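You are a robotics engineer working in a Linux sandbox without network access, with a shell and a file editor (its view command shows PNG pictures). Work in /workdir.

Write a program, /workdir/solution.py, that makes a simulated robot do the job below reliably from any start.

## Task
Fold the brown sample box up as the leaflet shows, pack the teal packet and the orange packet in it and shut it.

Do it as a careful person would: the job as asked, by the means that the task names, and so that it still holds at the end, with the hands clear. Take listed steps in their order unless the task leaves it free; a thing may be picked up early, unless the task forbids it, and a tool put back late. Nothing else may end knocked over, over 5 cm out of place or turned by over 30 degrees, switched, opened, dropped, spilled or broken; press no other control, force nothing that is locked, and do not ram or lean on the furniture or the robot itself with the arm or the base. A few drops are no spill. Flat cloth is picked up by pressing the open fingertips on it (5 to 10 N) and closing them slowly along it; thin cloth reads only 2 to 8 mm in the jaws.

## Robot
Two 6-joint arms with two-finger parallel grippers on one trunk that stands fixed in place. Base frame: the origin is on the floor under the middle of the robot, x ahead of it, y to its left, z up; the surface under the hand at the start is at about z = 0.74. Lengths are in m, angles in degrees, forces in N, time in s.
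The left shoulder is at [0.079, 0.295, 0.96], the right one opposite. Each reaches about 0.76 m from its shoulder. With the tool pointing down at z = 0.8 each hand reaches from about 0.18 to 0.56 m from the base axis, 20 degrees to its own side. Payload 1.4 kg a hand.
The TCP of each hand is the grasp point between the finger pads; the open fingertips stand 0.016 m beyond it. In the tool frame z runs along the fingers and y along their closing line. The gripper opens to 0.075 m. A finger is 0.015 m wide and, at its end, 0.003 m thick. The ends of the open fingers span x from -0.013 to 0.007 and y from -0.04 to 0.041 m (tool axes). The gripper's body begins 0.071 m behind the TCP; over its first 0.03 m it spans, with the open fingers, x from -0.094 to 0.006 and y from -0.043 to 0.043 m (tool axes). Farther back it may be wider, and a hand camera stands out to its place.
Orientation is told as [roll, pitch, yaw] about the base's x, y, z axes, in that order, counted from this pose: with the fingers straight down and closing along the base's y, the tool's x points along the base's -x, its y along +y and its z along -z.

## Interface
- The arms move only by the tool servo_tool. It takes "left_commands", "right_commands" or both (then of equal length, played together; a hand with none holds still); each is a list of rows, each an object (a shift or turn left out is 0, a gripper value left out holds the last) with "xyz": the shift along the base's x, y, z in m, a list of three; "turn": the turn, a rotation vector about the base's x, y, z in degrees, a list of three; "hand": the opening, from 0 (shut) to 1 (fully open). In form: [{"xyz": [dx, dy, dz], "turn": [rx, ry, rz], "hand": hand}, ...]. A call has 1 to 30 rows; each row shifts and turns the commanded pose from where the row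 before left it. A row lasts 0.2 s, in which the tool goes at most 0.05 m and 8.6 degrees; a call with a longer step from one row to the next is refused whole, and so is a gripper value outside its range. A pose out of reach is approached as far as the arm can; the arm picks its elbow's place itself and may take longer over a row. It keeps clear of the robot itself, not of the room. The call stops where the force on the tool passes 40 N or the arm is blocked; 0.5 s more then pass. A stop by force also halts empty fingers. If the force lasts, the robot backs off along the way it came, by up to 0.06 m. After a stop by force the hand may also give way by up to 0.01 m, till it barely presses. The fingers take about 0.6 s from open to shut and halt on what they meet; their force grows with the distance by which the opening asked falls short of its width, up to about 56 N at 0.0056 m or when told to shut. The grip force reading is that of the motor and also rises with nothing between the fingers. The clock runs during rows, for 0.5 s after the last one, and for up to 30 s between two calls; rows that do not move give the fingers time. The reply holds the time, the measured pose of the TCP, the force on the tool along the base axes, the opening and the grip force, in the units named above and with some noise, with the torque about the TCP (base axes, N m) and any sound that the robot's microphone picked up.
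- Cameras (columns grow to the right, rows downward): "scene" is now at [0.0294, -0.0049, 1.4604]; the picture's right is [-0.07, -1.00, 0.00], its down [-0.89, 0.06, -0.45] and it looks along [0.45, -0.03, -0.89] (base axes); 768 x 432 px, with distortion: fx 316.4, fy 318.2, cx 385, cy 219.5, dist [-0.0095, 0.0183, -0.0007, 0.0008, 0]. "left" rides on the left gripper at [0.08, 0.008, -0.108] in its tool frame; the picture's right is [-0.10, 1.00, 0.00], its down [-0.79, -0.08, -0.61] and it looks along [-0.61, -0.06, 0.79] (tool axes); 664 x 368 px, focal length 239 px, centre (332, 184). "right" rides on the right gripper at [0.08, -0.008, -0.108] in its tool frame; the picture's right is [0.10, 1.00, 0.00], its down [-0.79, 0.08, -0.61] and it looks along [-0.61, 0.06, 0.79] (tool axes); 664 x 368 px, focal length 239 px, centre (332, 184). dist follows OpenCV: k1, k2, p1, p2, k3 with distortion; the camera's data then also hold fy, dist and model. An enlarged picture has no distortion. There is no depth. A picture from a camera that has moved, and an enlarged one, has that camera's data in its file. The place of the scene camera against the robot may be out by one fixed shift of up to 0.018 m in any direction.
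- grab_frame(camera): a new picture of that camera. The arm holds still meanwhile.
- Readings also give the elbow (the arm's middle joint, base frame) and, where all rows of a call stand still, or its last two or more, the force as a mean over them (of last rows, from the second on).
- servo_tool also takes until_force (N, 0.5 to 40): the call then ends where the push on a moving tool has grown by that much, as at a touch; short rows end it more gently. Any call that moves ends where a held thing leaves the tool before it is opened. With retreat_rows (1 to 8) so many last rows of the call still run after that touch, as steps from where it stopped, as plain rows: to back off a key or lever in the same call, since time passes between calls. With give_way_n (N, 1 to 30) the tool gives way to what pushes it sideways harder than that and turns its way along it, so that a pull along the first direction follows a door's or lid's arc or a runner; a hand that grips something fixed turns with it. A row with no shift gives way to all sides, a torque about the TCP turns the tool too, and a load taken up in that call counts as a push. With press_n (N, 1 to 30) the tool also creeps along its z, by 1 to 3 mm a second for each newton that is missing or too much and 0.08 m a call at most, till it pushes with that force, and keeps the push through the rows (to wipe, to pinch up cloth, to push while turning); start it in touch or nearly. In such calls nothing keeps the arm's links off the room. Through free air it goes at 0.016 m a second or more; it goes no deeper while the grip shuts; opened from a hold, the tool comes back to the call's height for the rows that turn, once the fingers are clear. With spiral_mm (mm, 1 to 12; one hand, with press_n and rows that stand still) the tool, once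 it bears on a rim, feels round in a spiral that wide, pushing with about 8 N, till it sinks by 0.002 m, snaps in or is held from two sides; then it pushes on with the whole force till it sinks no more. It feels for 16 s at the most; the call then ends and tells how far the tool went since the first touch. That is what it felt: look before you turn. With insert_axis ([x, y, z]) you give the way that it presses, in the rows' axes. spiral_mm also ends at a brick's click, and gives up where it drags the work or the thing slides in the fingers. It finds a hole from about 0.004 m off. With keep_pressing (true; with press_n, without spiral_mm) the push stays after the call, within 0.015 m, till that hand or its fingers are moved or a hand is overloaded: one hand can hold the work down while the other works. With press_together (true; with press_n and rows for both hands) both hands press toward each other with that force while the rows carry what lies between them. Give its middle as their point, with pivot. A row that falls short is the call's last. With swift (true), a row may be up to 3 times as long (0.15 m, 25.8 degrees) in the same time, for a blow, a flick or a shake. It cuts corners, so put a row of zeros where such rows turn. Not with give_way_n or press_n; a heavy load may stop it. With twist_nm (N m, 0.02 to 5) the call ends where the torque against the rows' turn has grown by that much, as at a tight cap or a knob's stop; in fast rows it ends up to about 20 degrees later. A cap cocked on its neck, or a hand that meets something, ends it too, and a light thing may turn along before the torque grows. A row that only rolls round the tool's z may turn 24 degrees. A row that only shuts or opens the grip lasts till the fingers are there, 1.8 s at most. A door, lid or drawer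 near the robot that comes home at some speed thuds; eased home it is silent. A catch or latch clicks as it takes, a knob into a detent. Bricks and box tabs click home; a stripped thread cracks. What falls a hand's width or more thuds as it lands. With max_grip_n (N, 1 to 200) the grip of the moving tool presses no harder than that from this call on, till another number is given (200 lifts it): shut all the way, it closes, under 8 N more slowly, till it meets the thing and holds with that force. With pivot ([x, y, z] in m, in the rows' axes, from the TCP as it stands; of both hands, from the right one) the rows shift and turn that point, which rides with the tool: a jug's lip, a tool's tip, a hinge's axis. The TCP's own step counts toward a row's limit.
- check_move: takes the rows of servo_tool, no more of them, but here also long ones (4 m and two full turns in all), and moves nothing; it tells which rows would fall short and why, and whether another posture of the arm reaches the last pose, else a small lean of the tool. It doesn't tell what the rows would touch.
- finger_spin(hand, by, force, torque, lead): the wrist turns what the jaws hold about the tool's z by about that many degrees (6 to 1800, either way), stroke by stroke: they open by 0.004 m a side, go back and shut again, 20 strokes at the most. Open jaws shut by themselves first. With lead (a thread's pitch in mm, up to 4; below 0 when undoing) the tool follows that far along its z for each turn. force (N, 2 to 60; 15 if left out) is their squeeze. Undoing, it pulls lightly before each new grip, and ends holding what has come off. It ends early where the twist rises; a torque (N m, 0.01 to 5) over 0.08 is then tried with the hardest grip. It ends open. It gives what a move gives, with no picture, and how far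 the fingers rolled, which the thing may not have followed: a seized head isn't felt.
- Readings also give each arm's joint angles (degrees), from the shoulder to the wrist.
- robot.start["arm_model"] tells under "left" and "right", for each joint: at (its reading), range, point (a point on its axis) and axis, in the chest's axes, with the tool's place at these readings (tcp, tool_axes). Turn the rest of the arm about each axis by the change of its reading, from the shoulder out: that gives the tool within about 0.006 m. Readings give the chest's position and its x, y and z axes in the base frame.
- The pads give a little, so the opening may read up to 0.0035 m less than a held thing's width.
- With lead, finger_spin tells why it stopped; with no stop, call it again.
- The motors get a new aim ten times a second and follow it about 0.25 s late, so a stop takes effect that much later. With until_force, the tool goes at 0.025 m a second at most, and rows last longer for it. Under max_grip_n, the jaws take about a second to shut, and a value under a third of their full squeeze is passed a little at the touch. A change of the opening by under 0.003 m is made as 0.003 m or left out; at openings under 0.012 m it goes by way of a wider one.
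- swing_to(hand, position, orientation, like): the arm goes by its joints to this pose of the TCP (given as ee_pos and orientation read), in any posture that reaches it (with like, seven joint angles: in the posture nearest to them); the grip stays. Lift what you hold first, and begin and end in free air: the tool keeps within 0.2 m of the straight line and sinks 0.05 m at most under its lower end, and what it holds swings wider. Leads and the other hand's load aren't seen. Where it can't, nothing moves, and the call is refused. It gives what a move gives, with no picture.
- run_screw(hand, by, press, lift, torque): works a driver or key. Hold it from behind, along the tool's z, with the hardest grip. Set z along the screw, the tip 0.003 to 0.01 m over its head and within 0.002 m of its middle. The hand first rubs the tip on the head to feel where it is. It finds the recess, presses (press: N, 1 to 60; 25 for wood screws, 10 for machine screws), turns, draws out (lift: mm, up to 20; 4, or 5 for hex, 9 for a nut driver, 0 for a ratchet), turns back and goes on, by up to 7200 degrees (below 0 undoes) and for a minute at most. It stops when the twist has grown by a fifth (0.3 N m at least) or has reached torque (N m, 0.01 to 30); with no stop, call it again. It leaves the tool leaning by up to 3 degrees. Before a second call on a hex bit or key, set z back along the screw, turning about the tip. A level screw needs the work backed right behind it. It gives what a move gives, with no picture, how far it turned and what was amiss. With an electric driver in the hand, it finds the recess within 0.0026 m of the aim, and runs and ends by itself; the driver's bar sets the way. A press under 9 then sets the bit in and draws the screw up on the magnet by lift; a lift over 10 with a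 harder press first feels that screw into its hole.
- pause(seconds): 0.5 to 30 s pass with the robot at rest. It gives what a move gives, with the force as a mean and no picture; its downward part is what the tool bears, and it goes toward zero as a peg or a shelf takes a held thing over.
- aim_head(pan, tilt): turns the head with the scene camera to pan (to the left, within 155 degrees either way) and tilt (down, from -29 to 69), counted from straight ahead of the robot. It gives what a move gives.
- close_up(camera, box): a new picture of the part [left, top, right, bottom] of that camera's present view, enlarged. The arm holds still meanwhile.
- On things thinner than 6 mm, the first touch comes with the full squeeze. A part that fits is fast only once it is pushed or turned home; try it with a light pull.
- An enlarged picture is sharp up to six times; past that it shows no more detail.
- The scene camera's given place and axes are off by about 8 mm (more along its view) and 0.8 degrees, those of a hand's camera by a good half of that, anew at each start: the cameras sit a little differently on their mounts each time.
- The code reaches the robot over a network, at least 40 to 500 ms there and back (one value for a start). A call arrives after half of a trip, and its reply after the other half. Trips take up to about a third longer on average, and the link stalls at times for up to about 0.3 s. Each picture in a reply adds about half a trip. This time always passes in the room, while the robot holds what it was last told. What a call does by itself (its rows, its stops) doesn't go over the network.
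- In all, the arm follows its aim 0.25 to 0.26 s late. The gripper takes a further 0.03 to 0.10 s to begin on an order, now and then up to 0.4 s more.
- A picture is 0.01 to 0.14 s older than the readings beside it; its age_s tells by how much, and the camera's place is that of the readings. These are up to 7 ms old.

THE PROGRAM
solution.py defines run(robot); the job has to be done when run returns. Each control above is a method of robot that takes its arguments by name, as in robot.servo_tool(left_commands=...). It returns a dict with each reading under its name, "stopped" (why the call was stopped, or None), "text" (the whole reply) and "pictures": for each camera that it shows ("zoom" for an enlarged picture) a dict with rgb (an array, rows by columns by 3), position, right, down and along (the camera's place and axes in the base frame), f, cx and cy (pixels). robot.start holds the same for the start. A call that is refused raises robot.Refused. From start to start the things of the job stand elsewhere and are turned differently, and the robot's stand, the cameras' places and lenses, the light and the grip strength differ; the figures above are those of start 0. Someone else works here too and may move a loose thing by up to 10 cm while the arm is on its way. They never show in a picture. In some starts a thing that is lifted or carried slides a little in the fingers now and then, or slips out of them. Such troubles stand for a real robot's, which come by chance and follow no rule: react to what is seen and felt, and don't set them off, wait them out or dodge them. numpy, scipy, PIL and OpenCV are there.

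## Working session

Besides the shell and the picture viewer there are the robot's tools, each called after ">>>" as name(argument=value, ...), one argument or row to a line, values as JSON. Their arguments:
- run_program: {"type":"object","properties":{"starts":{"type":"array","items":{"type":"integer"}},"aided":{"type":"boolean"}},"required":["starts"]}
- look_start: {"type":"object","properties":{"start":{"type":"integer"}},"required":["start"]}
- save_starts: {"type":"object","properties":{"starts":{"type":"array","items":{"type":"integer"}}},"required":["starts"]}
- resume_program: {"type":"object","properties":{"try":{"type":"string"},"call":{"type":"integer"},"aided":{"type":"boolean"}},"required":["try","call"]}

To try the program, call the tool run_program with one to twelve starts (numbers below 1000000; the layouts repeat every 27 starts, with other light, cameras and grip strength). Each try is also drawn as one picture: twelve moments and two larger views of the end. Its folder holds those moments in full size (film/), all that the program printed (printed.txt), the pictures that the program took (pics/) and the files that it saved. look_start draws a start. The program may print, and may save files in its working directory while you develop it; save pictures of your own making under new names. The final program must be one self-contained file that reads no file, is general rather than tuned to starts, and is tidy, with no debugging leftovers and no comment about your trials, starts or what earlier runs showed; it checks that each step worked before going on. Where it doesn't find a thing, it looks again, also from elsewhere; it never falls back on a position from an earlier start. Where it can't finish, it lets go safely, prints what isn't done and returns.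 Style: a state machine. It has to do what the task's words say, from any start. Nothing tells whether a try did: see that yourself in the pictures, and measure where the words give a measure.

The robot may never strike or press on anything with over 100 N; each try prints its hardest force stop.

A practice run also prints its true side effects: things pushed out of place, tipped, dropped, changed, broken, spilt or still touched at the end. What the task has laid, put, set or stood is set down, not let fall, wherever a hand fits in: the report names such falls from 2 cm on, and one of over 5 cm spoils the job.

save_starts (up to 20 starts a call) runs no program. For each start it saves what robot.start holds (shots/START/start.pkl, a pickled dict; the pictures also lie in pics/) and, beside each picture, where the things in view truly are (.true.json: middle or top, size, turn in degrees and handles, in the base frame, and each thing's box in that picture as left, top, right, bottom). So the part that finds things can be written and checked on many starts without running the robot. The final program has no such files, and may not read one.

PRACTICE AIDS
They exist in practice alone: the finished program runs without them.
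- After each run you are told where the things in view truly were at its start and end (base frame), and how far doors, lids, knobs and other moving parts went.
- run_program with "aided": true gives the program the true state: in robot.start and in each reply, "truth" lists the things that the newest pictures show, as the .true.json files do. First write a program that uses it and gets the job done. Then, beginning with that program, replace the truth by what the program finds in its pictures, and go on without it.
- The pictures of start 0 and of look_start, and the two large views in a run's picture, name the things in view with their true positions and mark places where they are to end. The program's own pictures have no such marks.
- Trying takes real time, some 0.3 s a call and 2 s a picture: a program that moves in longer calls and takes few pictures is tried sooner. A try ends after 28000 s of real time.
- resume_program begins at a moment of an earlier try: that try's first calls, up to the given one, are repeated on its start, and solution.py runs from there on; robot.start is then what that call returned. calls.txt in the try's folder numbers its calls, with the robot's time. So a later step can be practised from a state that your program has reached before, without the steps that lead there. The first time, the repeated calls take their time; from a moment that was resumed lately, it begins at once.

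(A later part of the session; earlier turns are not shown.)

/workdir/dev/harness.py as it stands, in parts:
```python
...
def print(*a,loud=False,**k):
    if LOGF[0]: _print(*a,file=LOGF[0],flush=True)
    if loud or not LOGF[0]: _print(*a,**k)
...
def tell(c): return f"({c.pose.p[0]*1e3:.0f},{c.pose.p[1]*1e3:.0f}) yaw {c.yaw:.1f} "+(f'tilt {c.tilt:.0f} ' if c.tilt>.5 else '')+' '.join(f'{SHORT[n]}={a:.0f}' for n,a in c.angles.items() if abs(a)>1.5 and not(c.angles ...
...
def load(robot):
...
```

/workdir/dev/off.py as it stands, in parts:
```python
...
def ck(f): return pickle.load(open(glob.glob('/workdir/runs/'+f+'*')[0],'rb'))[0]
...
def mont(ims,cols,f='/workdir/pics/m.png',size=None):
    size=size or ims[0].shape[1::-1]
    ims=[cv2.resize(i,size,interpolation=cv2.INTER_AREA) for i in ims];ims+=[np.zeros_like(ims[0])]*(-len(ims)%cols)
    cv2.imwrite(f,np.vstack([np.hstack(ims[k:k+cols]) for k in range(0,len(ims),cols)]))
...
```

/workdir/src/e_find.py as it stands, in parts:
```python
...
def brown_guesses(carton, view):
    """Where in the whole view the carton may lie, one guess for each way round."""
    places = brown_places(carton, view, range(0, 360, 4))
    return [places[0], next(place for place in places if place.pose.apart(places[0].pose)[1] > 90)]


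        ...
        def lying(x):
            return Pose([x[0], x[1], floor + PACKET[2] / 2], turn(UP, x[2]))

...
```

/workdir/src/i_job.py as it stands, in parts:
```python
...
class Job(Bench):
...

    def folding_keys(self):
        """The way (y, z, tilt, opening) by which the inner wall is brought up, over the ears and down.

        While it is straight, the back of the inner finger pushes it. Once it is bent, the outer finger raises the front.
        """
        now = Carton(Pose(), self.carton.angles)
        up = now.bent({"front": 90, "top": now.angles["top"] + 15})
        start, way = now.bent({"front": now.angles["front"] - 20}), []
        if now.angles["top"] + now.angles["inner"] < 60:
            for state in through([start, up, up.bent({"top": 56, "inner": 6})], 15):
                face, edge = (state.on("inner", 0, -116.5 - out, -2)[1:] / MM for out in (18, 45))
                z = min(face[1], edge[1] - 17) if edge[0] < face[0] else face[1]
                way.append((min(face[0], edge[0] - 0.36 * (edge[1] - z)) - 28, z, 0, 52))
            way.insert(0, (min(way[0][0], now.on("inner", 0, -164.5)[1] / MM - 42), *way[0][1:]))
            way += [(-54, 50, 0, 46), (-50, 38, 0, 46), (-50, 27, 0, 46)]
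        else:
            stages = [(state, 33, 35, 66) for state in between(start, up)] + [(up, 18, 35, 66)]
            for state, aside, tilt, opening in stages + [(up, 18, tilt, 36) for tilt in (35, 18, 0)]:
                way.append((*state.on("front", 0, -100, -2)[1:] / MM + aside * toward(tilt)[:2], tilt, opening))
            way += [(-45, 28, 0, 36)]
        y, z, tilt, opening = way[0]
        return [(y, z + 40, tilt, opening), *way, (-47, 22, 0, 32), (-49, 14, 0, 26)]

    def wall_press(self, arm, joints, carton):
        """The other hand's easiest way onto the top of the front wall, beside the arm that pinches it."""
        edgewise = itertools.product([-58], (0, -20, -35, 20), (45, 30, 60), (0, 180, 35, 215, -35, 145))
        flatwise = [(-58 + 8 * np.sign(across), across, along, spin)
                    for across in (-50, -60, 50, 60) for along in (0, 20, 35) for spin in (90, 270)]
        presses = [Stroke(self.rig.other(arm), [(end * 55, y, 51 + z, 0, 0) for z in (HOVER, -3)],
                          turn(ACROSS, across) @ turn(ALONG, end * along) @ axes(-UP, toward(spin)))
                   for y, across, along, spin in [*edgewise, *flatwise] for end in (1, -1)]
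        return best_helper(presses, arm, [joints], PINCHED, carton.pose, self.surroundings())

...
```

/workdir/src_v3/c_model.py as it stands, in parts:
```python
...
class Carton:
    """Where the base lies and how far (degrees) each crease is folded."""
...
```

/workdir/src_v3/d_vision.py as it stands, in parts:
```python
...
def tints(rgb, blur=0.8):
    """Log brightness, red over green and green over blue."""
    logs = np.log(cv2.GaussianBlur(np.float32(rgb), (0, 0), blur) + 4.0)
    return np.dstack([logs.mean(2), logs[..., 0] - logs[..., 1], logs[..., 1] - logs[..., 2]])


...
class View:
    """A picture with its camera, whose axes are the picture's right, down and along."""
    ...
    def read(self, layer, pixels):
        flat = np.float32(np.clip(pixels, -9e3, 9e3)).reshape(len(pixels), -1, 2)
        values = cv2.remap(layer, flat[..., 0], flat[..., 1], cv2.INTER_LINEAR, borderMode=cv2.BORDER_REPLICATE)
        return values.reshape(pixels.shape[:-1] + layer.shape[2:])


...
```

```bash
cd /workdir; for s in 9 12 20 23; do echo == $s; grep -n "=== .*lock_front\| L \|squeezed\|heard" runs/082_start$s/log.txt | cut -c1-120 | head -30; done; cat /tmp/k.py
```

```text
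== 9
2:  cal 19 L [ 0.9 -0.4  1.1 -0.1  0.2 -0.3] [-1.1 -0.3 -5.1] R [ 0.9 -0.4  0.8 -1.9 -0.9 -1.7] [ 0.9  2.8 -0.8] head [-
77:=== 412 t=910 real=1112 lock_front (421,-64) yaw -149.3 s+=86 fe+=89 be+=91 s-=86 fe-=87 be-=87 f=49
83: [453] L l [  0 -89  71] [  0 -84  68] [86, 90, 90, 8, 7] [  1 -12   1] 0
84: [454] L l [  0 -82  71] [  0 -74  68] [86, 90, 91, 12, 10] [  1 -11   2] 0
85: [455] L l [  0 -81  70] [  0 -65  64] [86, 91, 91, 14, 10] [ -1 -10   3] 0
86: [456] L l [  0 -79  71] [  0 -57  60] [86, 95, 91, 15, 11] [  0 -11   4] 0
87: [457] L l [  1 -77  70] [ -1 -51  55] [86, 100, 91, 20, 11] [ -2 -14   6] 0
88: [458] L l [  0 -67  61] [ -1 -44  46] [85, 100, 91, 61, 10] [-2 -7  6] 0
90: [460] L l [  1 -64  60] [  0 -54  50] [85, 99, 91, 66, 8] [-3  6  2] 0
91: [461] L l [  1 -63  56] [  0 -54  38] [85, 99, 91, 69, 12] [-3  1  8] 0
92: [462] L l [  1 -63  55] [  0 -54  31] [86, 99, 91, 70, 14] [-2 -1 11] 0
93: [463] L l [  2 -62  53] [  0 -50  13] [86, 99, 91, 72, 18] [ -1 -12  14] 0
94: [464] L l [  1 -62  50] [  0 -50   1] [88, 99, 91, 78, 18] [ -3 -11  17] 0
95: [465] L l [  2 -62  49] [  0 -50  -7] [88, 99, 91, 80, 18] [ -3 -11  19] 0
96: [466] L l [  6 -43  12] [  0 -50 -18] [91, 92, 90, 97, 41] [-1 -3 12] 0
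97: [467] L l [  6 -41  12] [  0 -50  -6] [91, 91, 90, 97, 38] [-1  3  2] 0
98: [468] L l [  6 -39  15] [  0 -50   6] [90, 90, 88, 94, 34] [-1  0  0] 0
99: [469] L l [  5 -38  21] [  0 -50  18] [90, 90, 87, 92, 34] [-2 10 -6] 2
101: [471] L l [  5 -40  22] [  0 -47  22] [90, 89, 86, 87, 43] [  2 -11   0] 2
103: [473] L l [  4 -42  15] [  0 -49  14] [90, 89, 86, 85, 48] [ 1 -3  1] 1
106:   !! 477 pause ['heard: click, click']
107: [478] squeezed 0.0095 0.0104 2.8 [90.0, 80.1, 99.0]
== 12
2:  cal 19 L [0.7 0.2 0.3 0.2 0.1 2.6] [-2.   1.8  3.2] R [ 1.3 -0.3  0.7 -2.3 -2.2  2.4] [ 1.6 -1.5  1.9] head [-9.2  7
63:=== 353 t=783 real=955 lock_front (421,-8) yaw 164.3 s+=86 fe+=89 be+=91 s-=85 fe-=91 be-=93 f=50
65: [376] L l [ 22 -89  74] [ 24 -84  71] [86, 90, 90, 6, 5] [ 4 -3  2] 0
66: [377] L l [ 22 -83  73] [ 24 -74  68] [86, 90, 91, 9, 8] [ 7 -6  1] 0
67: [378] L l [ 21 -81  72] [ 24 -63  62] [86, 94, 91, 12, 8] [ 6 -7  4] 0
68: [379] L l [ 21 -79  69] [ 24 -55  57] [85, 106, 91, 14, 9] [ 8 -9  7] 0
69: [380] L l [ 20 -75  67] [ 25 -49  54] [85, 111, 92, 27, 9] [ 7 -8  8] 0
70: [381] L l [ 21 -70  62] [ 27 -44  50] [85, 112, 92, 53, 9] [ 0 -6  8] 0
72: [383] L l [ 20 -68  61] [ 22 -54  50] [85, 110, 92, 55, 8] [ 3 -3  6] 0
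73: [384] L l [ 19 -66  56] [ 22 -54  38] [85, 110, 92, 69, 8] [ 3 -1 10] 0
74: [385] L l [ 19 -66  55] [ 22 -54  31] [85, 110, 92, 70, 9] [ 5 -2 14] 0
75: [386] L l [ 19 -65  53] [ 22 -50  13] [85, 109, 92, 71, 13] [11 -7 27] 0
76: [387] L l [-17 -54  52] [ 22 -50   1] [86, 109, 91, 74, 11] [ 8 -4 19] 0
77: [388] L l [-17 -53  48] [ 22 -50  -7] [92, 109, 91, 90, 7] [12 -4 21] 0
78: [389] L l [-16 -53  43] [ 22 -50 -18] [92, 109, 91, 90, 7] [17 -5 28] 0
80: [391] L l [-16 -46  51] [ 22 -47  22] [91, 98, 91, 91, 6] [-1 -3  0] 0
81: [392] L l [-16 -46  47] [ 22 -47  10] [91, 96, 91, 97, 8] [ 6 -4 10] 0
82: [393] L l [-16 -46  46] [ 22 -47  -2] [92, 96, 91, 98, 12] [ 4 -2 17] 0
83: [394] L l [-18 -37  25] [ 22 -47 -14] [92, 93, 91, 99, 44] [-2 -1  9] 0
86: [397] L l [ 10 -46  18] [ 22 -49  14] [92, 91, 90, 98, 58] [-1  1 -3] 0
88: [401] squeezed 0.0095 0.0088 45.6 [89.9, 71.2, 109.0]
90: [405] squeezed 0.0 0.0088 31.7 [90.3, 72.2, 108.0]
98:=== 424 t=894 real=1102 lock_front (435,-12) yaw 168.1 be+=90 be-=93
104: [465] L l [-21 -50  93] [-22 -50  94] [89, 90, 90, 78, 101] [-2  0 -2] 0
105: [466] L l [-22 -49  60] [-23 -49  56] [89, 90, 90, 78, 101] [-1 -1  3] 0
106: [467] L l [-21 -50  53] [-23 -49  49] [89, 90, 90, 78, 101] [-1  0  2] 0
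107: [468] L l [-20 -38  54] [-24 -36  53] [89, 90, 90, 78, 101] [ 6 -2  0] 0
108: [469] L l [-24 -46  52] [-27 -46  49] [89, 90, 90, 78, 101] [ 8 -1  1] 0
110: [471] L l [-19 -53  48] [-22 -49  49] [89, 90, 90, 79, 100] [-12   1  -2] 0
111: [472] L l [-19 -48  47] [-22 -46  45] [89, 90, 90, 79, 100] [-2  1  0] 0
== 20
2:  cal 19 L [ 0.8  0.4 -0.1  1.7 -1.1  0.1] [-3.1 -0.8  4.1] R [ 0.7 -0.3  0.9 -0.2 -2.2  2.7] [ 0.1 -0.2  2.1] head [-
74:=== 359 t=850 real=1015 lock_front (387,-196) yaw -179.9 s+=86 fe+=91 be+=90 s-=86 fe-=91 be-=93 f=49
80: [393] L l [ 18 -88  74] [ 26 -87  69] [85, 91, 90, 7, 6] [-2  0  1] 0
81: [394] L l [ 21 -85  73] [ 30 -78  65] [85, 91, 91, 9, 7] [ 3 -6  2] 0
82: [395] L l [ 21 -83  73] [ 31 -71  63] [85, 91, 91, 10, 8] [  7 -11   2] 0
83: [396] L l [ 21 -80  73] [ 32 -61  57] [85, 98, 91, 14, 9] [ 4 -9  5] 0
84: [397] L l [ 21 -73  69] [ 32 -54  51] [85, 103, 91, 35, 11] [  7 -10   6] 0
85: [398] L l [ 21 -67  60] [ 33 -52  44] [84, 103, 91, 64, 11] [ 5 -8  6] 0
87: [400] L l [ 19 -64  60] [ 22 -54  50] [84, 101, 91, 66, 9] [ 6 -5  3] 0
88: [401] L l [ 19 -63  58] [ 22 -54  39] [84, 101, 91, 67, 10] [ 1 -1 10] 0
89: [402] L l [ 20 -63  56] [ 22 -54  29] [85, 102, 91, 68, 14] [ 4 -4 11] 0
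90: [403] L l [ 19 -63  55] [ 22 -54  22] [85, 102, 91, 68, 17] [ 4 -3 14] 0
91: [404] L l [ 15 -57  53] [ 22 -50   4] [86, 102, 91, 68, 24] [ 10 -10  19] 0
92: [405] L l [ 11 -42   4] [ 22 -50  -7] [89, 90, 88, 92, 45] [ 2 -2  5] 0
93: [406] L l [ 12 -40  10] [ 22 -50   5] [90, 89, 87, 89, 42] [-6  5 -4] 1
94: [407] L l [ 12 -39  14] [ 22 -50  17] [90, 89, 86, 86, 43] [-8  7 -8] 3
95: [408] L l [ 12 -39  14] [ 22 -50  18] [90, 89, 86, 86, 43] [-3  2 -6] 3
96: [409] L l [ 12 -39  23] [ 22 -50  30] [90, 89, 85, 82, 48] [-4  3 -8] 7
98: [411] L l [ 13 -38  22] [ 22 -47  22] [90, 89, 84, 76, 56] [-2  2 -3] 7
100: [413] L l [ 14 -46  16] [ 22 -49  14] [90, 89, 87, 70, 83] [ 4 -5  1] 5
103: [417] squeezed 0.0095 0.0103 4.7 [89.8, 70.3, 108.2]
104: [420] squeezed 0.0 0.0086 40.3 [89.9, 71.6, 108.6]
107:   !! 432 servo_tool ['heard: click, click']
108: [433] squeezed 0.013 0.0125 0.0 [89.5, 81.0, 98.0]
== 23
2:  cal 19 L [ 1.1 -0.3  0.7  1.7  2.1 -0.4] [ 2.  -5.5  5.1] R [ 1.5 -0.6  0.9 -2.7 -0.4  2.1] [ 1.2  0.6 -0.2] head [ 
90:=== 427 t=893 real=1094 lock_front (379,-147) yaw -166.1 s+=86 fe+=88 be+=91 s-=85 fe-=92 be-=94 f=49
96: [474] L l [  1 -87  75] [ -2 -83  74] [86, 90, 90, 4, 3] [  1 -12  -1] 3
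97: [475] L l [  0 -80  72] [ -3 -75  69] [86, 90, 90, 8, 7] [ 2 -8  3] 2
98: [476] L l [  0 -81  68] [ -3 -68  63] [86, 91, 91, 11, 8] [ 2 -9  3] 0
99: [477] L l [  0 -80  68] [ -3 -59  62] [86, 93, 91, 12, 8] [  1 -12   3] 0
100: [478] L l [  0 -79  69] [ -3 -53  61] [86, 96, 91, 13, 9] [  1 -16   5] 0
101: [479] L l [  0 -76  68] [ -3 -43  54] [86, 107, 91, 18, 9] [ -1 -14   6] 0
102: [480] L l [  0 -66  60] [ -3 -37  47] [86, 108, 92, 59, 10] [  0 -13   5] 0
104: [482] L l [  2 -65  59] [  0 -54  50] [85, 106, 91, 65, 7] [-1  8  2] 0
105: [483] L l [  3 -64  55] [  0 -54  40] [85, 105, 91, 68, 10] [-2  6 10] 0
106: [484] L l [  3 -64  54] [  0 -50  22] [85, 104, 91, 70, 11] [-2 -6 11] 0
107: [485] L l [  4 -64  52] [  0 -50  10] [85, 104, 91, 71, 13] [-3 -1 18] 0
108: [486] L l [  4 -63  51] [  0 -50  -2] [86, 104, 91, 72, 15] [-3  3 21] 0
109: [487] L l [  4 -63  49] [  0 -50  -7] [87, 104, 91, 76, 14] [-3 -5 21] 0
110: [488] L l [  4 -63  47] [  0 -50 -18] [88, 105, 91, 81, 12] [-4 -8 24] 0
112: [490] L l [  4 -54  50] [  0 -47  22] [90, 101, 91, 86, 8] [-1 -6  4] 0
113: [491] L l [  5 -54  46] [  0 -47  10] [90, 99, 91, 91, 10] [-2 -4 13] 0
114: [492] L l [  6 -44  37] [  0 -47  -2] [92, 97, 91, 93, 23] [-2 -8 10] 0
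115: [493] L l [  7 -45   2] [  0 -47 -14] [92, 92, 90, 98, 55] [ 0 -1  5] 0
118: [496] L l [  6 -47  11] [  0 -49  14] [91, 90, 89, 97, 62] [ 1  1 -5] 2
120: [500] squeezed 0.0095 0.0095 3.9 [89.8, 75.1, 105.2]
122: [504] squeezed 0.0 0.0088 28.9 [89.9, 78.4, 102.0]
125: [519] squeezed 0.013 0.0129 0.0 [89.5, 79.7, 99.3]
126:   !! 520 servo_tool ['heard: click, click']
127: [521] squeezed 0.0095 0.0099 2.3 [89.6, 81.0, 99.4]
exec(open('/workdir/dev/off.py').read())
job=ck('076_start22/ck_0383')
for k in job.folding_keys(): print(np.round(k,1))
job=ck('076_start22/ck_0497');print(job.carton.angles)
for k in job.folding_keys(): print(np.round(k,1))
```

```bash
cd /workdir; for f in 076_start66 073_start5 072_start7 072_start5; do echo == $f; awk '/=== .*lock_front/{p=1} p{print} /TROUBLE.*lock_front/{if(p) exit}' runs/$f/log.txt | grep "insist\|squeezed\|===" | cut -c1-190 | head -8; done; echo; echo GOOD; for f in runs/076_start*; do awk '/=== .*lock_front/{p=1} p{print} /squeezed/{if(p) exit}' $f/log.txt | grep "insist" | head -1| cut -c1-170; done; python3 - <<'E'
exec(open('/workdir/dev/off.py').read())
job=ck('076_start22/ck_0383')
src=open('/workdir/src_v3/i_job.py').read()
i=src.index('    def folding_keys');j=src.index('    def wall_press')
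import textwrap;exec(textwrap.dedent(src[i:j]))
for k in folding_keys(job): print(np.round(k,1))
E
grep -n "groupby" -A4 src_v3/i_job.py
```

```text
== 076_start66
=== 366 t=755 real=988 lock_front (430,-4) yaw -179.8 s+=86 fe+=88 be+=89 s-=85 fe-=89 be-=91 f=50
 [410] insist [ 0. -1.  0.] lead 2 (420,-9) yaw 164.4 s+=85 fe+=88 be+=89 s-=85 fe-=89 be-=91 f=49
 [412] insist [ 2. -2. -2.] lead 0 (420,-9) yaw 164.4 s+=85 fe+=88 be+=89 s-=85 fe-=89 be-=91 f=49
 [414] insist [ 1. -2. -1.] lead 0 (420,-9) yaw 164.4 s+=85 fe+=89 be+=89 s-=85 fe-=89 be-=91 f=49
 [417] squeezed 0.0095 0.0098 0.1 [49.4, 1.3, 0.5]
 [420] squeezed 0.0 0.0024 31.3 [49.3, 1.2, 0.5]
== 073_start5
=== 391 t=790 real=938 lock_front (377,-149) yaw -165.7 s+=85 fe+=88 be+=88 s-=86 fe-=88 be-=92 f=49
 [443] insist [0. 1. 1.] lead 27 (376,-156) yaw -136.3 s+=90 fe+=89 be+=88 s-=90 fe-=89 be-=92 f=86 t=90 i=35
 [447] insist [3. 1. 3.] lead 14 (376,-156) yaw -136.3 s+=90 fe+=90 be+=88 s-=90 fe-=90 be-=92 f=89 t=97 i=37
 [452] insist [3. 2. 0.] lead 24 (376,-156) yaw -136.2 s+=90 fe+=90 be+=88 s-=90 fe-=90 be-=92 f=90 t=98 i=54
 [454] squeezed 0.0095 0.0201 29.2 [90.5, 87.5, 73.2]
== 072_start7
=== 356 t=711 real=881 lock_front (418,-195) yaw -164.3 s+=85 fe+=89 be+=91 s-=85 fe-=91 be-=93 f=44
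 [412] insist [-2.  1.  4.] lead 7 (416,-163) yaw 165.5 s+=84 fe+=90 be+=91 s-=84 fe-=92 be-=93 f=78 t=31
 [417] insist [-1. -9.  7.] lead 33 (416,-163) yaw 165.5 s+=84 fe+=90 be+=91 s-=84 fe-=92 be-=93 f=77 t=34
 [422] insist [ -3. -19.  10.] lead 36 (417,-165) yaw 164.4 s+=84 fe+=85 be+=91 s-=84 fe-=92 be-=93 f=63 t=48 i=5
== 072_start5
=== 327 t=730 real=906 lock_front (419,-157) yaw -166.7 s+=85 fe+=90 be+=90 s-=86 fe-=92 be-=93 f=49
 [375] insist [0. 3. 3.] lead 33 (415,-159) yaw 163.7 s+=91 fe+=94 be+=90 s-=91 fe-=94 be-=93 f=91 t=98 i=20
 [380] insist [-1.  0.  4.] lead 14 (416,-160) yaw 163.5 s+=91 fe+=92 be+=90 s-=91 fe-=92 be-=93 f=91 t=98 i=38
 [383] insist [-4. -1.  4.] lead 12 (416,-160) yaw 163.2 s+=91 fe+=91 be+=90 s-=91 fe-=92 be-=93 f=91 t=98 i=54

GOOD
 [428] insist [1. 2. 2.] lead 30 (422,-162) yaw 164.8 s+=90 fe+=90 be+=90 s-=90 fe-=91 be-=81 f=89 t=98 i=27
 [407] insist [ 3. -0. -3.] lead 20 (410,-161) yaw 165.5 s+=89 fe+=89 be+=90 s-=88 fe-=89 be-=95 f=88 t=89 i=46
 [428] insist [ 2. -0. 22.] lead 45 (373,-157) yaw -132.9 s+=87 fe+=106 be+=89 s-=87 fe-=106 be-=91 f=91 t=64 i=34
 [437] insist [ 1.  0. -2.] lead 20 (376,-149) yaw -136.3 s+=90 fe+=90 be+=90 s-=90 fe-=90 be-=91 f=88 t=97 i=30
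 [467] insist [ 1.  5. -0.] lead 25 (462,-64) yaw -135.5 s+=91 fe+=93 be+=88 s-=91 fe-=93 be-=89 f=91 t=98 i=25
 [438] insist [1. 3. 3.] lead 21 (453,-55) yaw -133.0 tilt 2 s+=86 fe+=89 be+=89 s-=86 fe-=89 be-=86 f=84 t=61 i=60 b=2
 [452] insist [-1.  1.  4.] lead 16 (454,30) yaw 178.9 s+=86 fe+=93 be+=89 s-=91 fe-=94 be-=82 f=91 t=98 i=17
 [403] insist [1. 1. 0.] lead 30 (387,-16) yaw 177.2 s+=87 fe+=89 be+=86 s-=87 fe-=89 be-=92 f=87 t=73 i=55
 [441] insist [-1.  2.  2.] lead 30 (431,-51) yaw -133.0 tilt 1 s+=88 fe+=89 be+=89 s-=88 fe-=89 be-=94 f=83 t=67 i=56
 [436] insist [-1.  1.  4.] lead 12 (429,-56) yaw -135.0 s+=90 fe+=90 be+=91 s-=90 fe-=90 be-=94 f=88 t=95 i=28
 [410] insist [ 0. -1.  0.] lead 2 (420,-9) yaw 164.4 s+=85 fe+=88 be+=89 s-=85 fe-=89 be-=91 f=49
 [457] insist [-3.  2.  3.] lead 32 (434,-162) yaw 165.5 s+=90 fe+=90 be+=89 s-=90 fe-=91 be-=91 f=90 t=98 i=30
[-180.8   70.2    0.    46. ]
[-180.8   30.2    0.    46. ]
[-180.8   30.2    0.    46. ]
[-167.1   49.8    0.    46. ]
[-149.2   65.5    0.    46. ]
[-128.    76.4    0.    46. ]
[-104.9   81.9    0.    46. ]
[-79.9  85.2   0.   46. ]
[-69.1  81.8   0.   46. ]
[-60.8  76.1   0.   46. ]
[-54.4  68.3   0.   46. ]
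[-50.2  59.1   0.   46. ]
[-48.7  49.1   0.   46. ]
[-49.8  39.1   0.   46. ]
[-50  27   0  46]
[-47  22   0  32]
[-49  14   0  26]
295:        for opening, stage in itertools.groupby(keys, key=lambda key: key[1]):
296-            self.rig.grip(arm, opening, max_grip_n=15)
297-            self.rig.insist(arm, [pose for pose, _ in stage], np.eye(3) if opening > 0.04 else [UP], 0.045, 5 * MM)
298-        self.held[arm] = Pinch(arm, "front", 0, 0, 0, 1)
299-        self.pinch_walls(arm, keys[-1][0])
```

```bash
cd /workdir; ls runs/082_start31 runs/082_start31/pics; cat runs/082_start31/log.txt | cut -c1-200; sed -n 1,110p src/e_find.py
```

```text
runs/082_start31:
calls.txt
ck_0011_recover.pkl
film
film.png
log.txt
pics
printed.txt
solution.py

runs/082_start31/pics:
000_left.json
000_left.png
000_right.json
000_right.png
000_scene.json
000_scene.png
004_scene.json
004_scene.png
005_zoom.json
005_zoom.png
007_scene.json
007_scene.png
008_zoom.json
008_zoom.png
010_scene.json
010_scene.png
011_zoom.json
011_zoom.png
TROUBLE [11] survey: the blank is not to be seen []
     l err [0.3 0.4 4.3] [ 1.  -0.4  0.4] w 0.0749 F [-0.2, -0.7, 1.1]
     r err [ 4.  -3.7 -2.6] [-0.3 -0.  -0. ] w 0.0749 F [3.6, -2.5, 1.0]
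survey: the blank is not to be seen
CRASH AttributeError("'NoneType' object has no attribute 'angles'") ['save:2593', 'T:2546', 'true_carton:2533']
     l err [0.3 0.4 4.3] [ 1.  -0.4  0.4] w 0.0749 F [-0.2, -0.7, 1.1]
     r err [ 4.  -3.7 -2.6] [-0.3 -0.  -0. ] w 0.0749 F [3.6, -2.5, 1.0]


# ---------------------------------------------------------------- finding things

CELL = 4 * MM
MAP_X, MAP_Y = np.arange(0.0, 1.1, CELL), np.arange(-0.6, 0.7, CELL)
MAP = np.dstack([*np.meshgrid(MAP_X, MAP_Y, indexing="ij"), np.full((len(MAP_X), len(MAP_Y)), TABLE)])
PACKET = np.array([48, 75, 18]) * MM
PACKET_CORNERS = np.array(list(itertools.product((-0.5, 0.5), repeat=3))) * PACKET
PACKET_DOTS = np.array(list(itertools.product(*(steps(-h, h, 10 * MM) for h in PACKET / 2))))
COLOURS = ("teal", "orange")


def from_above(view, layer):
    """A layer of the view drawn on the map of the table's plane, and where the view shows that plane."""
    pixels = view.project(MAP.reshape(-1, 3))[0].reshape(*MAP.shape[:2], 2)
    return view.read(layer, pixels), view.shows(pixels) & (view.read(view.screen, pixels) > 5)


def brown_places(carton, view, turns, reach=2.0):
    """For each of these turns of the carton, how well and where within reach it covers the brown of the view best."""
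    card, shown = from_above(view, view.card)
    margin, found = 90, []
    padded = cv2.copyMakeBorder(np.float32((card - 0.5) * shown), *[margin] * 4, cv2.BORDER_CONSTANT)
    near = np.linalg.norm((MAP - carton.pose.p)[..., :2], axis=2) < reach
    for angle in turns:
        turned = carton.moved(Pose.about(carton.pose.p, UP, angle))
        shape = np.zeros((2 * margin + 1,) * 2, np.float32)
        for name in NAMES:
            shadow = view.onto(view.project(turned.corners([name]))[0], TABLE) - carton.pose.p
            cv2.fillPoly(shape, [np.int32(np.round(shadow[:, 1::-1] / CELL + margin))], 1.0)
        match = cv2.matchTemplate(padded, 2 * shape - cv2.dilate(shape, np.ones((11, 11))), cv2.TM_CCORR)
        cell = np.unravel_index(np.where(near, match, -np.inf).argmax(), match.shape)
        found.append((match[cell], turned.moved(Pose((MAP[cell] - carton.pose.p) * [1, 1, 0]))))
    return [place for _, place in sorted(found, key=lambda pair: -pair[0])]


def brown_guesses(carton, view):
    """Where in the whole view the carton may lie, one guess for each way round."""
    places = brown_places(carton, view, range(0, 360, 4))
    return [places[0], next(place for place in places if place.pose.apart(places[0].pose)[1] > 90)]


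def scanned(carton, views, name, doubt):
    """The carton with this crease at the angle that the views bear out best.

    The narrow top of the front wall is taken to be bent as much as the inner wall.
    """
    names = set(NAMES) - set(carried_by("top") if name == "front" and "inner" in doubt else [])

    def bent(angle):
        return carton.bent(dict.fromkeys(["top", name] if name == "inner" else [name], angle))

    def rate(angle):
        shown = evidence(bent(angle), views, names=names, slack=2.5)
        return shown - min(0.7 * ((angle - carton.angles[name]) / doubt[name]) ** 2, 3.0)

    return bent(max(range(-8, 117, 3), key=rate))


def measured(expected, views, doubt):
    """The best fit of a carton that is expected so; the first view is that of the scene camera."""
    doubt = {"shift": (0.015, 0.015, 0), "turn": (0, 0, 6), "drift": 1.0, **doubt}
    creases = [name for name in HINGES if doubt.get(name, 0) > 4]

    def fit_from(guess):
        fit = Fit(Fit(guess, views[:1], doubt, (14, 9, 6, 4)).carton, views, doubt, (10, 7, 4, 3))
        guess = Carton(fit.carton.pose, expected.angles)
        for name in creases:
            guess = scanned(guess, views, name, doubt)
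        return Fit(guess, views, {**doubt, **dict.fromkeys(creases, 4)}, (7, 5, 3, 2, 1.5, 1.5))

    fits = [fit_from(expected)]
    guess = brown_places(fits[0].carton, views[0], range(-32, 33, 4), 0.14)[0]
    if np.dot(guess.pose.apart(fits[0].carton.pose), [100, 0.1]) > 1:
        fits.append(fit_from(guess))
    return max(fits, key=lambda fit: fit.evidence)


def table_corner(view, carton):
    """The x of the table's front edge and the y of its right edge, from where its light top ends."""
    light = from_above(view, view.tint[..., 0])[0]
    middle = carton.at(0, 0)

    def edge(strip, places, low, high):
        rise = np.percentile(strip[4:] - strip[:-4], 60, axis=1)
        rise = np.where((places[2:-2] > low) & (places[2:-2] < high), np.maximum(rise, 0), 0)
        near = np.abs(np.arange(len(rise)) - rise.argmax()) < 5
        return np.average(places[2:-2][near], weights=rise[near] ** 2 + 1e-9)

    right = edge(light[(MAP_X > 0.32) & (MAP_X < 0.5)].T, MAP_Y, middle[1] - 0.45, middle[1])
    front = edge(light[:, (MAP_Y > right) & (MAP_Y < 0.3)], MAP_X, 0.1, middle[0])
    return front, right


def other_things(view, corner, known):
    """Points on all that stands on the table besides the known bodies, taken as half as tall as it looks long."""
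    tint, shown = from_above(view, view.tint)
    light = np.uint8(np.clip(tint[..., 0] * 45, 0, 255))
    odd = np.abs(np.float32(light) - cv2.medianBlur(light, 31)) > 0.33 * 45
    odd |= np.linalg.norm(tint[..., 1:], axis=2) > 0.3
    covered = np.zeros(odd.shape, np.uint8)
    for body in known:
        flat = view.onto(view.project(body)[0], TABLE)
        cv2.fillConvexPoly(covered, cv2.convexHull(np.int32((flat - MAP[0, 0])[:, 1::-1] / CELL)), 1)
    odd &= shown & (cv2.dilate(covered, np.ones((9, 9))) == 0)
    odd &= (MAP[..., 0] > corner[0] + 0.03) & (MAP[..., 1] > corner[1] + 0.02)
    odd = cv2.morphologyEx(np.uint8(odd), cv2.MORPH_CLOSE, np.ones((9, 9)))
    points = [np.zeros((0, 3))]
    for contour in cv2.findContours(odd, cv2.RETR_EXTERNAL, cv2.CHAIN_APPROX_NONE)[0]:
```

```bash
cd /workdir; cat src/d_vision.py
```

```text
# ---------------------------------------------------------------- seeing

def edge_marks(spacing=7 * MM):
    """Points along the blank's edges: panel, place, direction, outward normal, hinge or -1."""
    marks = []

    def add(index, a, b, inside, hinge=-1, skip=()):
        length = np.linalg.norm(b - a)
        along = (b - a) / length
        out = np.cross(along, UP)
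        out *= np.sign(out @ ((a + b) / 2 - inside))
        count = int(round(length / spacing))
        for k in range(count):
            p = a + (b - a) * (k + 0.5) / count
            if not any(child.covers((p + out * MM)[None])[0] for child in skip):
                marks.append((index, p, along, out, hinge))

    for index, (name, panel) in enumerate(PANELS.items()):
        children = [p for p in PANELS.values() if p.parent == name]
        middle = panel.outline.mean(0)
        for a, b in zip(panel.outline, panel.outline[1:]):
            if name != "base":
                add(index, a, b, middle, skip=children)
        if name != "base":
            add(index, panel.outline[-1], panel.outline[0], middle, index)
    for slot in SLOTS:
        for a, b in ((slot[0], slot[1]), (slot[2], slot[3])):
            add(0, a, b, (a + b) - slot.mean(0))
    return [np.array(column) for column in zip(*marks)]


MARK_PANEL, MARK_PLACE, MARK_ALONG, MARK_OUT, MARK_HINGE = edge_marks()
MARK_PARENT = np.array([NAMES.index(PANELS[NAMES[i]].parent or "base") for i in MARK_PANEL])
MOVED_BY = np.array([[NAMES[i] in carried_by(name) for name in HINGES] for i in MARK_PANEL])
CHANCE = 0.17
DRIFT = np.array([0.4, 0.5, 0.8, 0.5, 0.45, 0.55])


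def step(x, at, width):
    return 0.5 + 0.5 * np.tanh((x - at) / width)


def tints(rgb, blur=0.8):
    """Log brightness, red over green and green over blue."""
    logs = np.log(cv2.GaussianBlur(np.float32(rgb), (0, 0), blur) + 4.0)
    return np.dstack([logs.mean(2), logs[..., 0] - logs[..., 1], logs[..., 1] - logs[..., 2]])


def grey_of(tint, guess):
    """The tint that grey things have in a picture, or the guess where it shows too few of them."""
    pixels = tint[::4, ::4].reshape(-1, 3)
    pixels = pixels[(pixels[:, 0] > np.percentile(pixels[:, 0], 90) - 0.9) & (pixels[:, 0] < 5.45), 1:]
    grey = np.array(guess)
    for reach in (0.22, 0.16, 0.12):
        near = pixels[np.linalg.norm(pixels - grey, axis=1) < reach]
        if len(near) < 0.08 * len(pixels):
            return np.array(guess)
        grey = np.median(near, axis=0)
    return grey


class View:
    """A picture with its camera, whose axes are the picture's right, down and along."""

    def __init__(self, picture, grey=(0.0, 0.05)):
        self.rgb = np.asarray(picture["rgb"])
        given = np.column_stack([picture["right"], picture["down"], picture["along"]])
        self.place(Pose(picture["position"], Rotation.from_matrix(given).as_matrix()))
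        self.f = np.array([picture["f"], picture.get("fy", picture["f"])], float)
        self.middle = np.array([picture["cx"], picture["cy"]], float) - 0.5
        self.size = np.array(self.rgb.shape[1::-1])
        if "dist" in picture:
            K = np.array([[self.f[0], 0, self.middle[0]], [0, self.f[1], self.middle[1]], [0, 0, 1]])
            self.rgb = cv2.undistort(self.rgb, K, np.array(picture["dist"], float))
        tint = tints(self.rgb)
        self.grey = grey_of(tint, grey)
        self.tint = tint - np.float32([0, *self.grey])
        red, yellow = cv2.GaussianBlur(self.tint[..., 1:], (0, 0), 0.8).transpose(2, 0, 1)
        self.card = np.float32(step(yellow, 0.2, 0.07) * step(red, 0.06, 0.05) * (1 - step(red, 0.6, 0.08)))
        self.layers = np.dstack([self.tint, self.card])
        self.screen = np.full(self.card.shape, 9.0, np.float32)
        self.play = np.zeros((6, 6))

    def place(self, camera):
        self.camera, self.position, self.R = camera, camera.p, camera.R

    def sway(self, drift):
        """Move the camera from its place by the play that it has with this drift of its arm's joints."""
        motion = self.play @ drift
        self.position, self.R = self.camera.p + motion[:3], twist(motion[3:]) @ self.camera.R

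    def hide_behind(self, bodies):
        """Note what these convex bodies, each a set of points, cover."""
        seen = [self.project(body) for body in bodies]
        seen = [(pixels[depth > 0.01], depth[depth > 0.01].min()) for pixels, depth in seen if (depth > 0.01).sum() > 3]
        for pixels, depth in sorted(seen, key=lambda pair: -pair[1]):
            cv2.fillConvexPoly(self.screen, cv2.convexHull(np.int32(pixels)), float(depth))
        self.screen = cv2.erode(self.screen, np.ones((7, 7)))

    def project(self, points):
        local = (np.atleast_2d(points) - self.position) @ self.R
        depth = np.maximum(local[:, 2], 1e-3)
        return self.middle + self.f * local[:, :2] / depth[:, None], local[:, 2]

    def rays(self, pixels):
        pixels = np.atleast_2d(pixels)
        return np.column_stack([(pixels - self.middle) / self.f, np.ones(len(pixels))]) @ self.R.T

    def onto(self, pixels, height):
        rays = self.rays(pixels)
        return self.position + rays * ((height - self.position[2]) / rays[:, 2])[:, None]

    def shows(self, pixels, rim=3):
        return ((pixels > rim) & (pixels < self.size - 1 - rim)).all(-1)

    def read(self, layer, pixels):
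        flat = np.float32(np.clip(pixels, -9e3, 9e3)).reshape(len(pixels), -1, 2)
        values = cv2.remap(layer, flat[..., 0], flat[..., 1], cv2.INTER_LINEAR, borderMode=cv2.BORDER_REPLICATE)
        return values.reshape(pixels.shape[:-1] + layer.shape[2:])


def first_hits(frames, eye, rays, skip=None, rim=0.0):
    """How far along each ray (1 = its full length) it first meets a panel."""
    nearest = np.full(len(rays), np.inf)
    for index, name in enumerate(NAMES):
        frame = frames[name]
        start, way = (eye - frame.p) @ frame.R, rays @ frame.R
        reach = -start[2] / np.where(np.abs(way[:, 2]) < 1e-9, 1e-9, way[:, 2])
        hit = (reach > 0) & PANELS[name].covers(start + way * reach[:, None], rim)
        if skip is not None:
            hit &= (skip != index).all(0)
        nearest = np.where(hit, np.minimum(nearest, reach), nearest)
    return nearest


class Outline:
    """The edges of a carton that a view should show, with how each should look."""

    def __init__(self, carton, view, wanted=None):
        frames = carton.frames
        R = np.array([frames[n].R for n in NAMES])[MARK_PANEL]
        shift = np.array([frames[n].p for n in NAMES])[MARK_PANEL]
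        place = np.einsum("nij,nj->ni", R, MARK_PLACE) + shift
        bend = np.array([0.0] + [carton.angles[n] for n in HINGES])[MARK_PANEL]
        crease = MARK_HINGE >= 0
        pixels, depth = view.project(place)
        keep = view.shows(pixels) & (depth > 0.03) & (depth < view.read(view.screen, pixels))
        keep &= ~crease | (bend > 25)
        if wanted is not None:
            keep &= wanted
        ids = np.flatnonzero(keep)
        skip = np.array([MARK_PANEL[ids], np.where(crease[ids], MARK_PARENT[ids], -1)])
        lifted = place[ids] - view.position
        ids = ids[first_hits(frames, view.position, lifted, skip, 1.2 * MM) > 1 - 2.5 * MM / depth[ids]]

        R, place, pixels, crease = R[ids], place[ids], pixels[ids], crease[ids]
        along, out = np.einsum("nij,nj->ni", R, MARK_ALONG[ids]), np.einsum("nij,nj->ni", R, MARK_OUT[ids])
        sight = view.position - place
        face = R[:, :, 2] * np.sign((R[:, :, 2] * sight).sum(1))[:, None]
        tangent = view.project(place + along * MM)[0] - pixels
        scale = view.f[0] * MM / depth[ids]
        self.length = np.linalg.norm(tangent, axis=1)
        tangent /= self.length[:, None] + 1e-9
        normal = tangent[:, ::-1] * [1, -1]

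        def across(offset):
            return ((view.project(place + offset)[0] - pixels) * normal).sum(1)

        normal *= np.where(across(out * MM) < 0, -1, 1)[:, None]
        near, far = across(face * HALF), across(-face * HALF)
        beyond = view.rays(pixels + normal * (np.maximum(4 * scale, 3))[:, None])
        self.free = np.isinf(first_hits(frames, view.position, beyond, rim=MM))
        self.inner = np.where(crease & self.free, 1.5 * scale, near)
        self.outer = np.where(crease, self.inner, np.maximum(near, far))
        self.weight = np.where(crease & ~self.free, 0.4, 1.0) * np.minimum(self.length / scale * 1.5, 1)
        self.ids, self.place, self.pixels, self.depth = ids, place, pixels, depth[ids]
        self.tangent, self.normal, self.scale = tangent, normal, scale

    def likeness(self, view, offsets):
        """How much (0 to 1) the picture looks like each edge, when shifted across itself by the offsets."""
        def strip(shift):
            across = (offsets[None] + shift[:, None])[..., None, None] * self.normal[:, None, None]
            sideways = np.array([-1.0, -0.5, 0.0, 0.5, 1.0])[:, None] * (self.tangent * np.minimum(
                2.5 * self.length, 6)[:, None])[:, None, None]
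            return view.read(view.layers, self.pixels[:, None, None] + across + sideways).mean(2)

        def contrast(a, b):
            change = np.linalg.norm((a - b)[..., :3] * [1, 1.5, 1.5], axis=-1)
            return change ** 2 / (change ** 2 + 0.2 ** 2)

        inside, outside = strip(self.inner - 3), strip(self.outer + 3)
        edge = (contrast(strip(self.inner - 1), strip(self.inner + 1))
                + contrast(strip(self.outer - 1), strip(self.outer + 1))) / 2
        card = np.maximum(inside[..., 3], 0.15)
        return card * np.where(self.free[:, None], (0.15 + 0.85 * edge) * (1 - 0.85 * outside[..., 3]),
                               edge * (0.5 + 0.5 * outside[..., 3]))

    def pull(self, view, reach):
        """For each edge the shift (pixels) to its likeliest place within about reach, and the trust in it."""
        count = int(np.ceil(2.5 * reach / 0.75))
        offsets = np.arange(-count, count + 1) * 0.75
        like = self.likeness(view, offsets)
        shown = view.shows(self.pixels[:, None] + offsets[None, :, None] * self.normal[:, None])
        odds = like ** 3 * shown * np.exp(-0.5 * (offsets / reach) ** 2)
        total = odds.sum(1) + 1e-9
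        shift = odds @ offsets / total
        spread = odds @ offsets ** 2 / total - shift ** 2
        return shift, self.weight * total / (total + 0.1) * reach ** 2 / (reach ** 2 + spread)

    def slopes(self, view):
        """Pixels across each edge per metre that its point moves in the room."""
        local = (self.place - view.position) @ view.R
        g = self.normal * view.f / self.depth[:, None]
        return np.column_stack([g, -(g * local[:, :2]).sum(1) / self.depth]) @ view.R.T


def agreement(carton, views, names=NAMES, slack=1.5):
    """The mean likeness of the edges that should show, and their number."""
    wanted = np.isin(MARK_PANEL, [NAMES.index(n) for n in names])
    total = count = 0.0
    for view in views:
        outline = Outline(carton, view, wanted)
        if len(outline.ids):
            like = outline.likeness(view, np.linspace(-slack, slack, 1 + 2 * int(np.ceil(slack)))).max(1)
            total += like @ outline.weight
            count += outline.weight.sum()
    return total / (count + 1e-6), count


def evidence(carton, views, **options):
    """How much more the carton's edges look like edges than they would by chance."""
    match, count = agreement(carton, views, **options)
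    return (match - CHANCE) * count


class Fit:
    """A carton whose edges are fitted to views, coarsely first, with the drift of each view's arm.

    doubt gives the standard error of the first guess: "shift" (m) and "turn" (degrees) along the
    room's axes, degrees under a crease's name, and "drift" as a share of the usual one.
    """

    def __init__(self, first, views, doubt, reaches=(8, 6, 4, 3, 2, 1.5, 1.5)):
        sigma = np.concatenate([np.broadcast_to(doubt.get("shift", 0.0), 3),
                                np.radians(np.broadcast_to(doubt.get("turn", 0.0), 3)),
                                np.radians([doubt.get(n, 0.0) for n in HINGES]),
                                np.tile(DRIFT * doubt.get("drift", 0.0), len(views))]) + 1e-7
        own, state = 6 + len(HINGES), np.zeros(len(sigma))
        self.carton, self.views, self.drifts = first, views, np.zeros((len(views), 6))
        for reach in reaches:
            H, g = np.diag(sigma ** -2.0), -state / sigma ** 2
            for k, view in enumerate(self.swayed()):
                outline = Outline(self.carton, view)
                if len(outline.ids):
                    shift, trust = outline.pull(view, reach)
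                    J, used = self.slopes(outline, view), np.r_[:own, own + 6 * k:own + 6 * k + 6]
                    weight = trust / (2.0 + 0.3 * reach ** 2)
                    H[np.ix_(used, used)] += J.T @ (J * weight[:, None])
                    g[used] += J.T @ (shift * weight)
            state = state + np.linalg.solve(H, g)
            self.carton = Carton(Pose(first.pose.p + state[:3], twist(state[3:6]) @ first.pose.R),
                                 {n: first.angles[n] + np.degrees(a) for n, a in zip(HINGES, state[6:])})
            self.drifts = state[own:].reshape(-1, 6)
        self.covariance = np.linalg.inv(H)
        self.match, self.count = agreement(self.carton, self.swayed())
        self.evidence = (self.match - CHANCE) * self.count

    def swayed(self):
        for view, drift in zip(self.views, self.drifts):
            view.sway(drift)
        return self.views

    def slopes(self, outline, view):
        """Pixels across each edge for a change of the carton's pose, of each crease and of the camera's drift."""
        slope = outline.slopes(view)
        creases = [(np.cross(axis, outline.place - pivot) * slope).sum(1) for pivot, axis in map(self.carton.hinge, HINGES)]
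        return np.hstack([slope, np.cross(outline.place - self.carton.pose.p, slope),
                          np.transpose(creases) * MOVED_BY[outline.ids],
                          -np.hstack([slope, np.cross(outline.place - view.position, slope)]) @ view.play])
```

```bash
cd /workdir; python3 - <<'E'
import cv2,numpy as np
d='runs/082_start31/pics/'
a,b=cv2.imread(d+'004_scene.png'),cv2.imread(d+'005_zoom.png')
print(a.shape,b.shape)
cv2.imwrite('pics/m.png',np.hstack([a,cv2.resize(b,a.shape[1::-1])]))
E
```

```text
(432, 768, 3) (435, 768, 3)
```

View /workdir/pics/m.png

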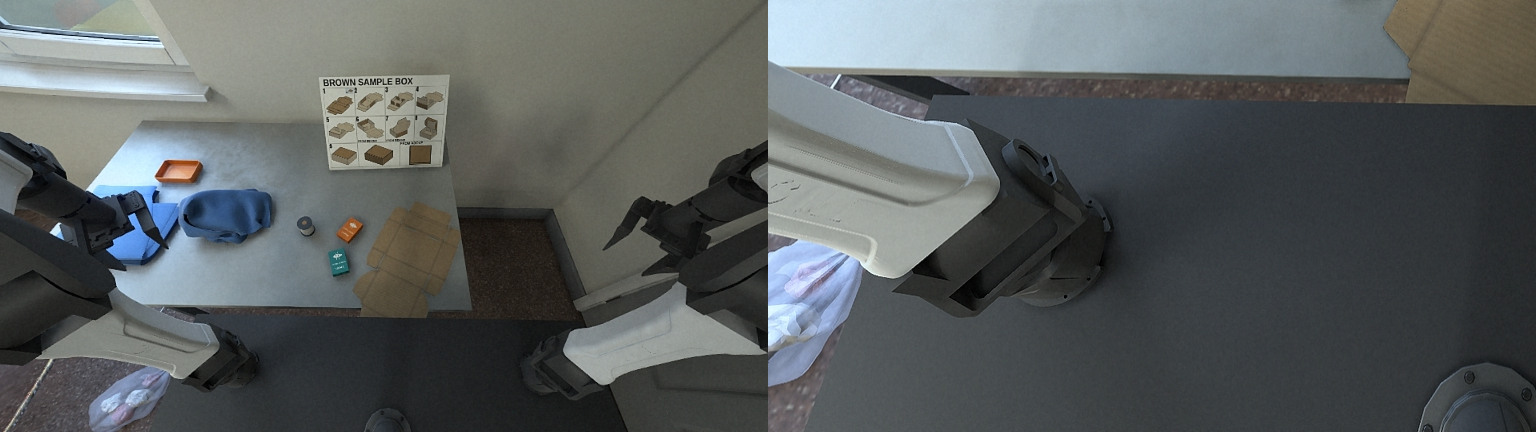

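```bash
cd /workdir; python3 - <<'E'
exec(open('/workdir/dev/off.py').read())
d='runs/082_start31/pics/'
j=json.load(open(d+'004_scene.json'));print({k:v for k,v in j.items() if k not in('right','down','along')})
j['rgb']=cv2.imread(d+'004_scene.png')[...,::-1]
v=View(j);print(v.grey)
for n,(x,y) in dict(blank=(410,260),blank2=(400,295),table=(280,280),table2=(420,190),table3=(200,140),wall=(600,100),wall2=(260,60),trunk=(400,360),floor=(510,260),arm=(150,330),leaf=(440,90)).items(): print(n,tints(v.rgb)[y-3:y+4,x-3:x+4].mean((0,1)),v.card[y,x].round(2))
for g in brown_guesses(Carton.lying(.4,0,0),v): print(tell(g))
mont([cv2.cvtColor(np.uint8(v.card*255),cv2.COLOR_GRAY2BGR)],1)
E
ls shots | wc -l; ls shots | tr '\n' ' '
```

```text
{'position': [0.0382, 0.0001, 1.4679], 'f': 263.3, 'cx': 385.0, 'cy': 219.5, 'fy': 264.7, 'dist': [-0.0095, 0.0183, -0.0007, 0.0008, 0], 'model': 'radial', 'age_s': 0.057}
[-0.012  0.081]
blank [4.365 0.113 0.262] 0.38
blank2 [4.292 0.092 0.237] 0.2
table [ 4.886 -0.105 -0.046] 0.0
table2 [ 4.458 -0.036  0.073] 0.0
table3 [ 4.96  -0.089 -0.055] 0.0
wall [ 4.686 -0.005  0.089] 0.0
wall2 [ 5.024 -0.02   0.067] 0.0
trunk [ 3.624 -0.066 -0.041] 0.0
floor [3.511 0.154 0.154] 0.03
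arm [ 4.627 -0.024  0.049] 0.0
leaf [ 5.019 -0.01   0.082] 0.0
(400,-92) yaw 60.0 
(356,-64) yaw -128.0 
27
0 1 10 11 12 13 14 15 16 17 18 19 2 20 21 22 23 24 25 26 3 4 5 6 7 8 9 
```

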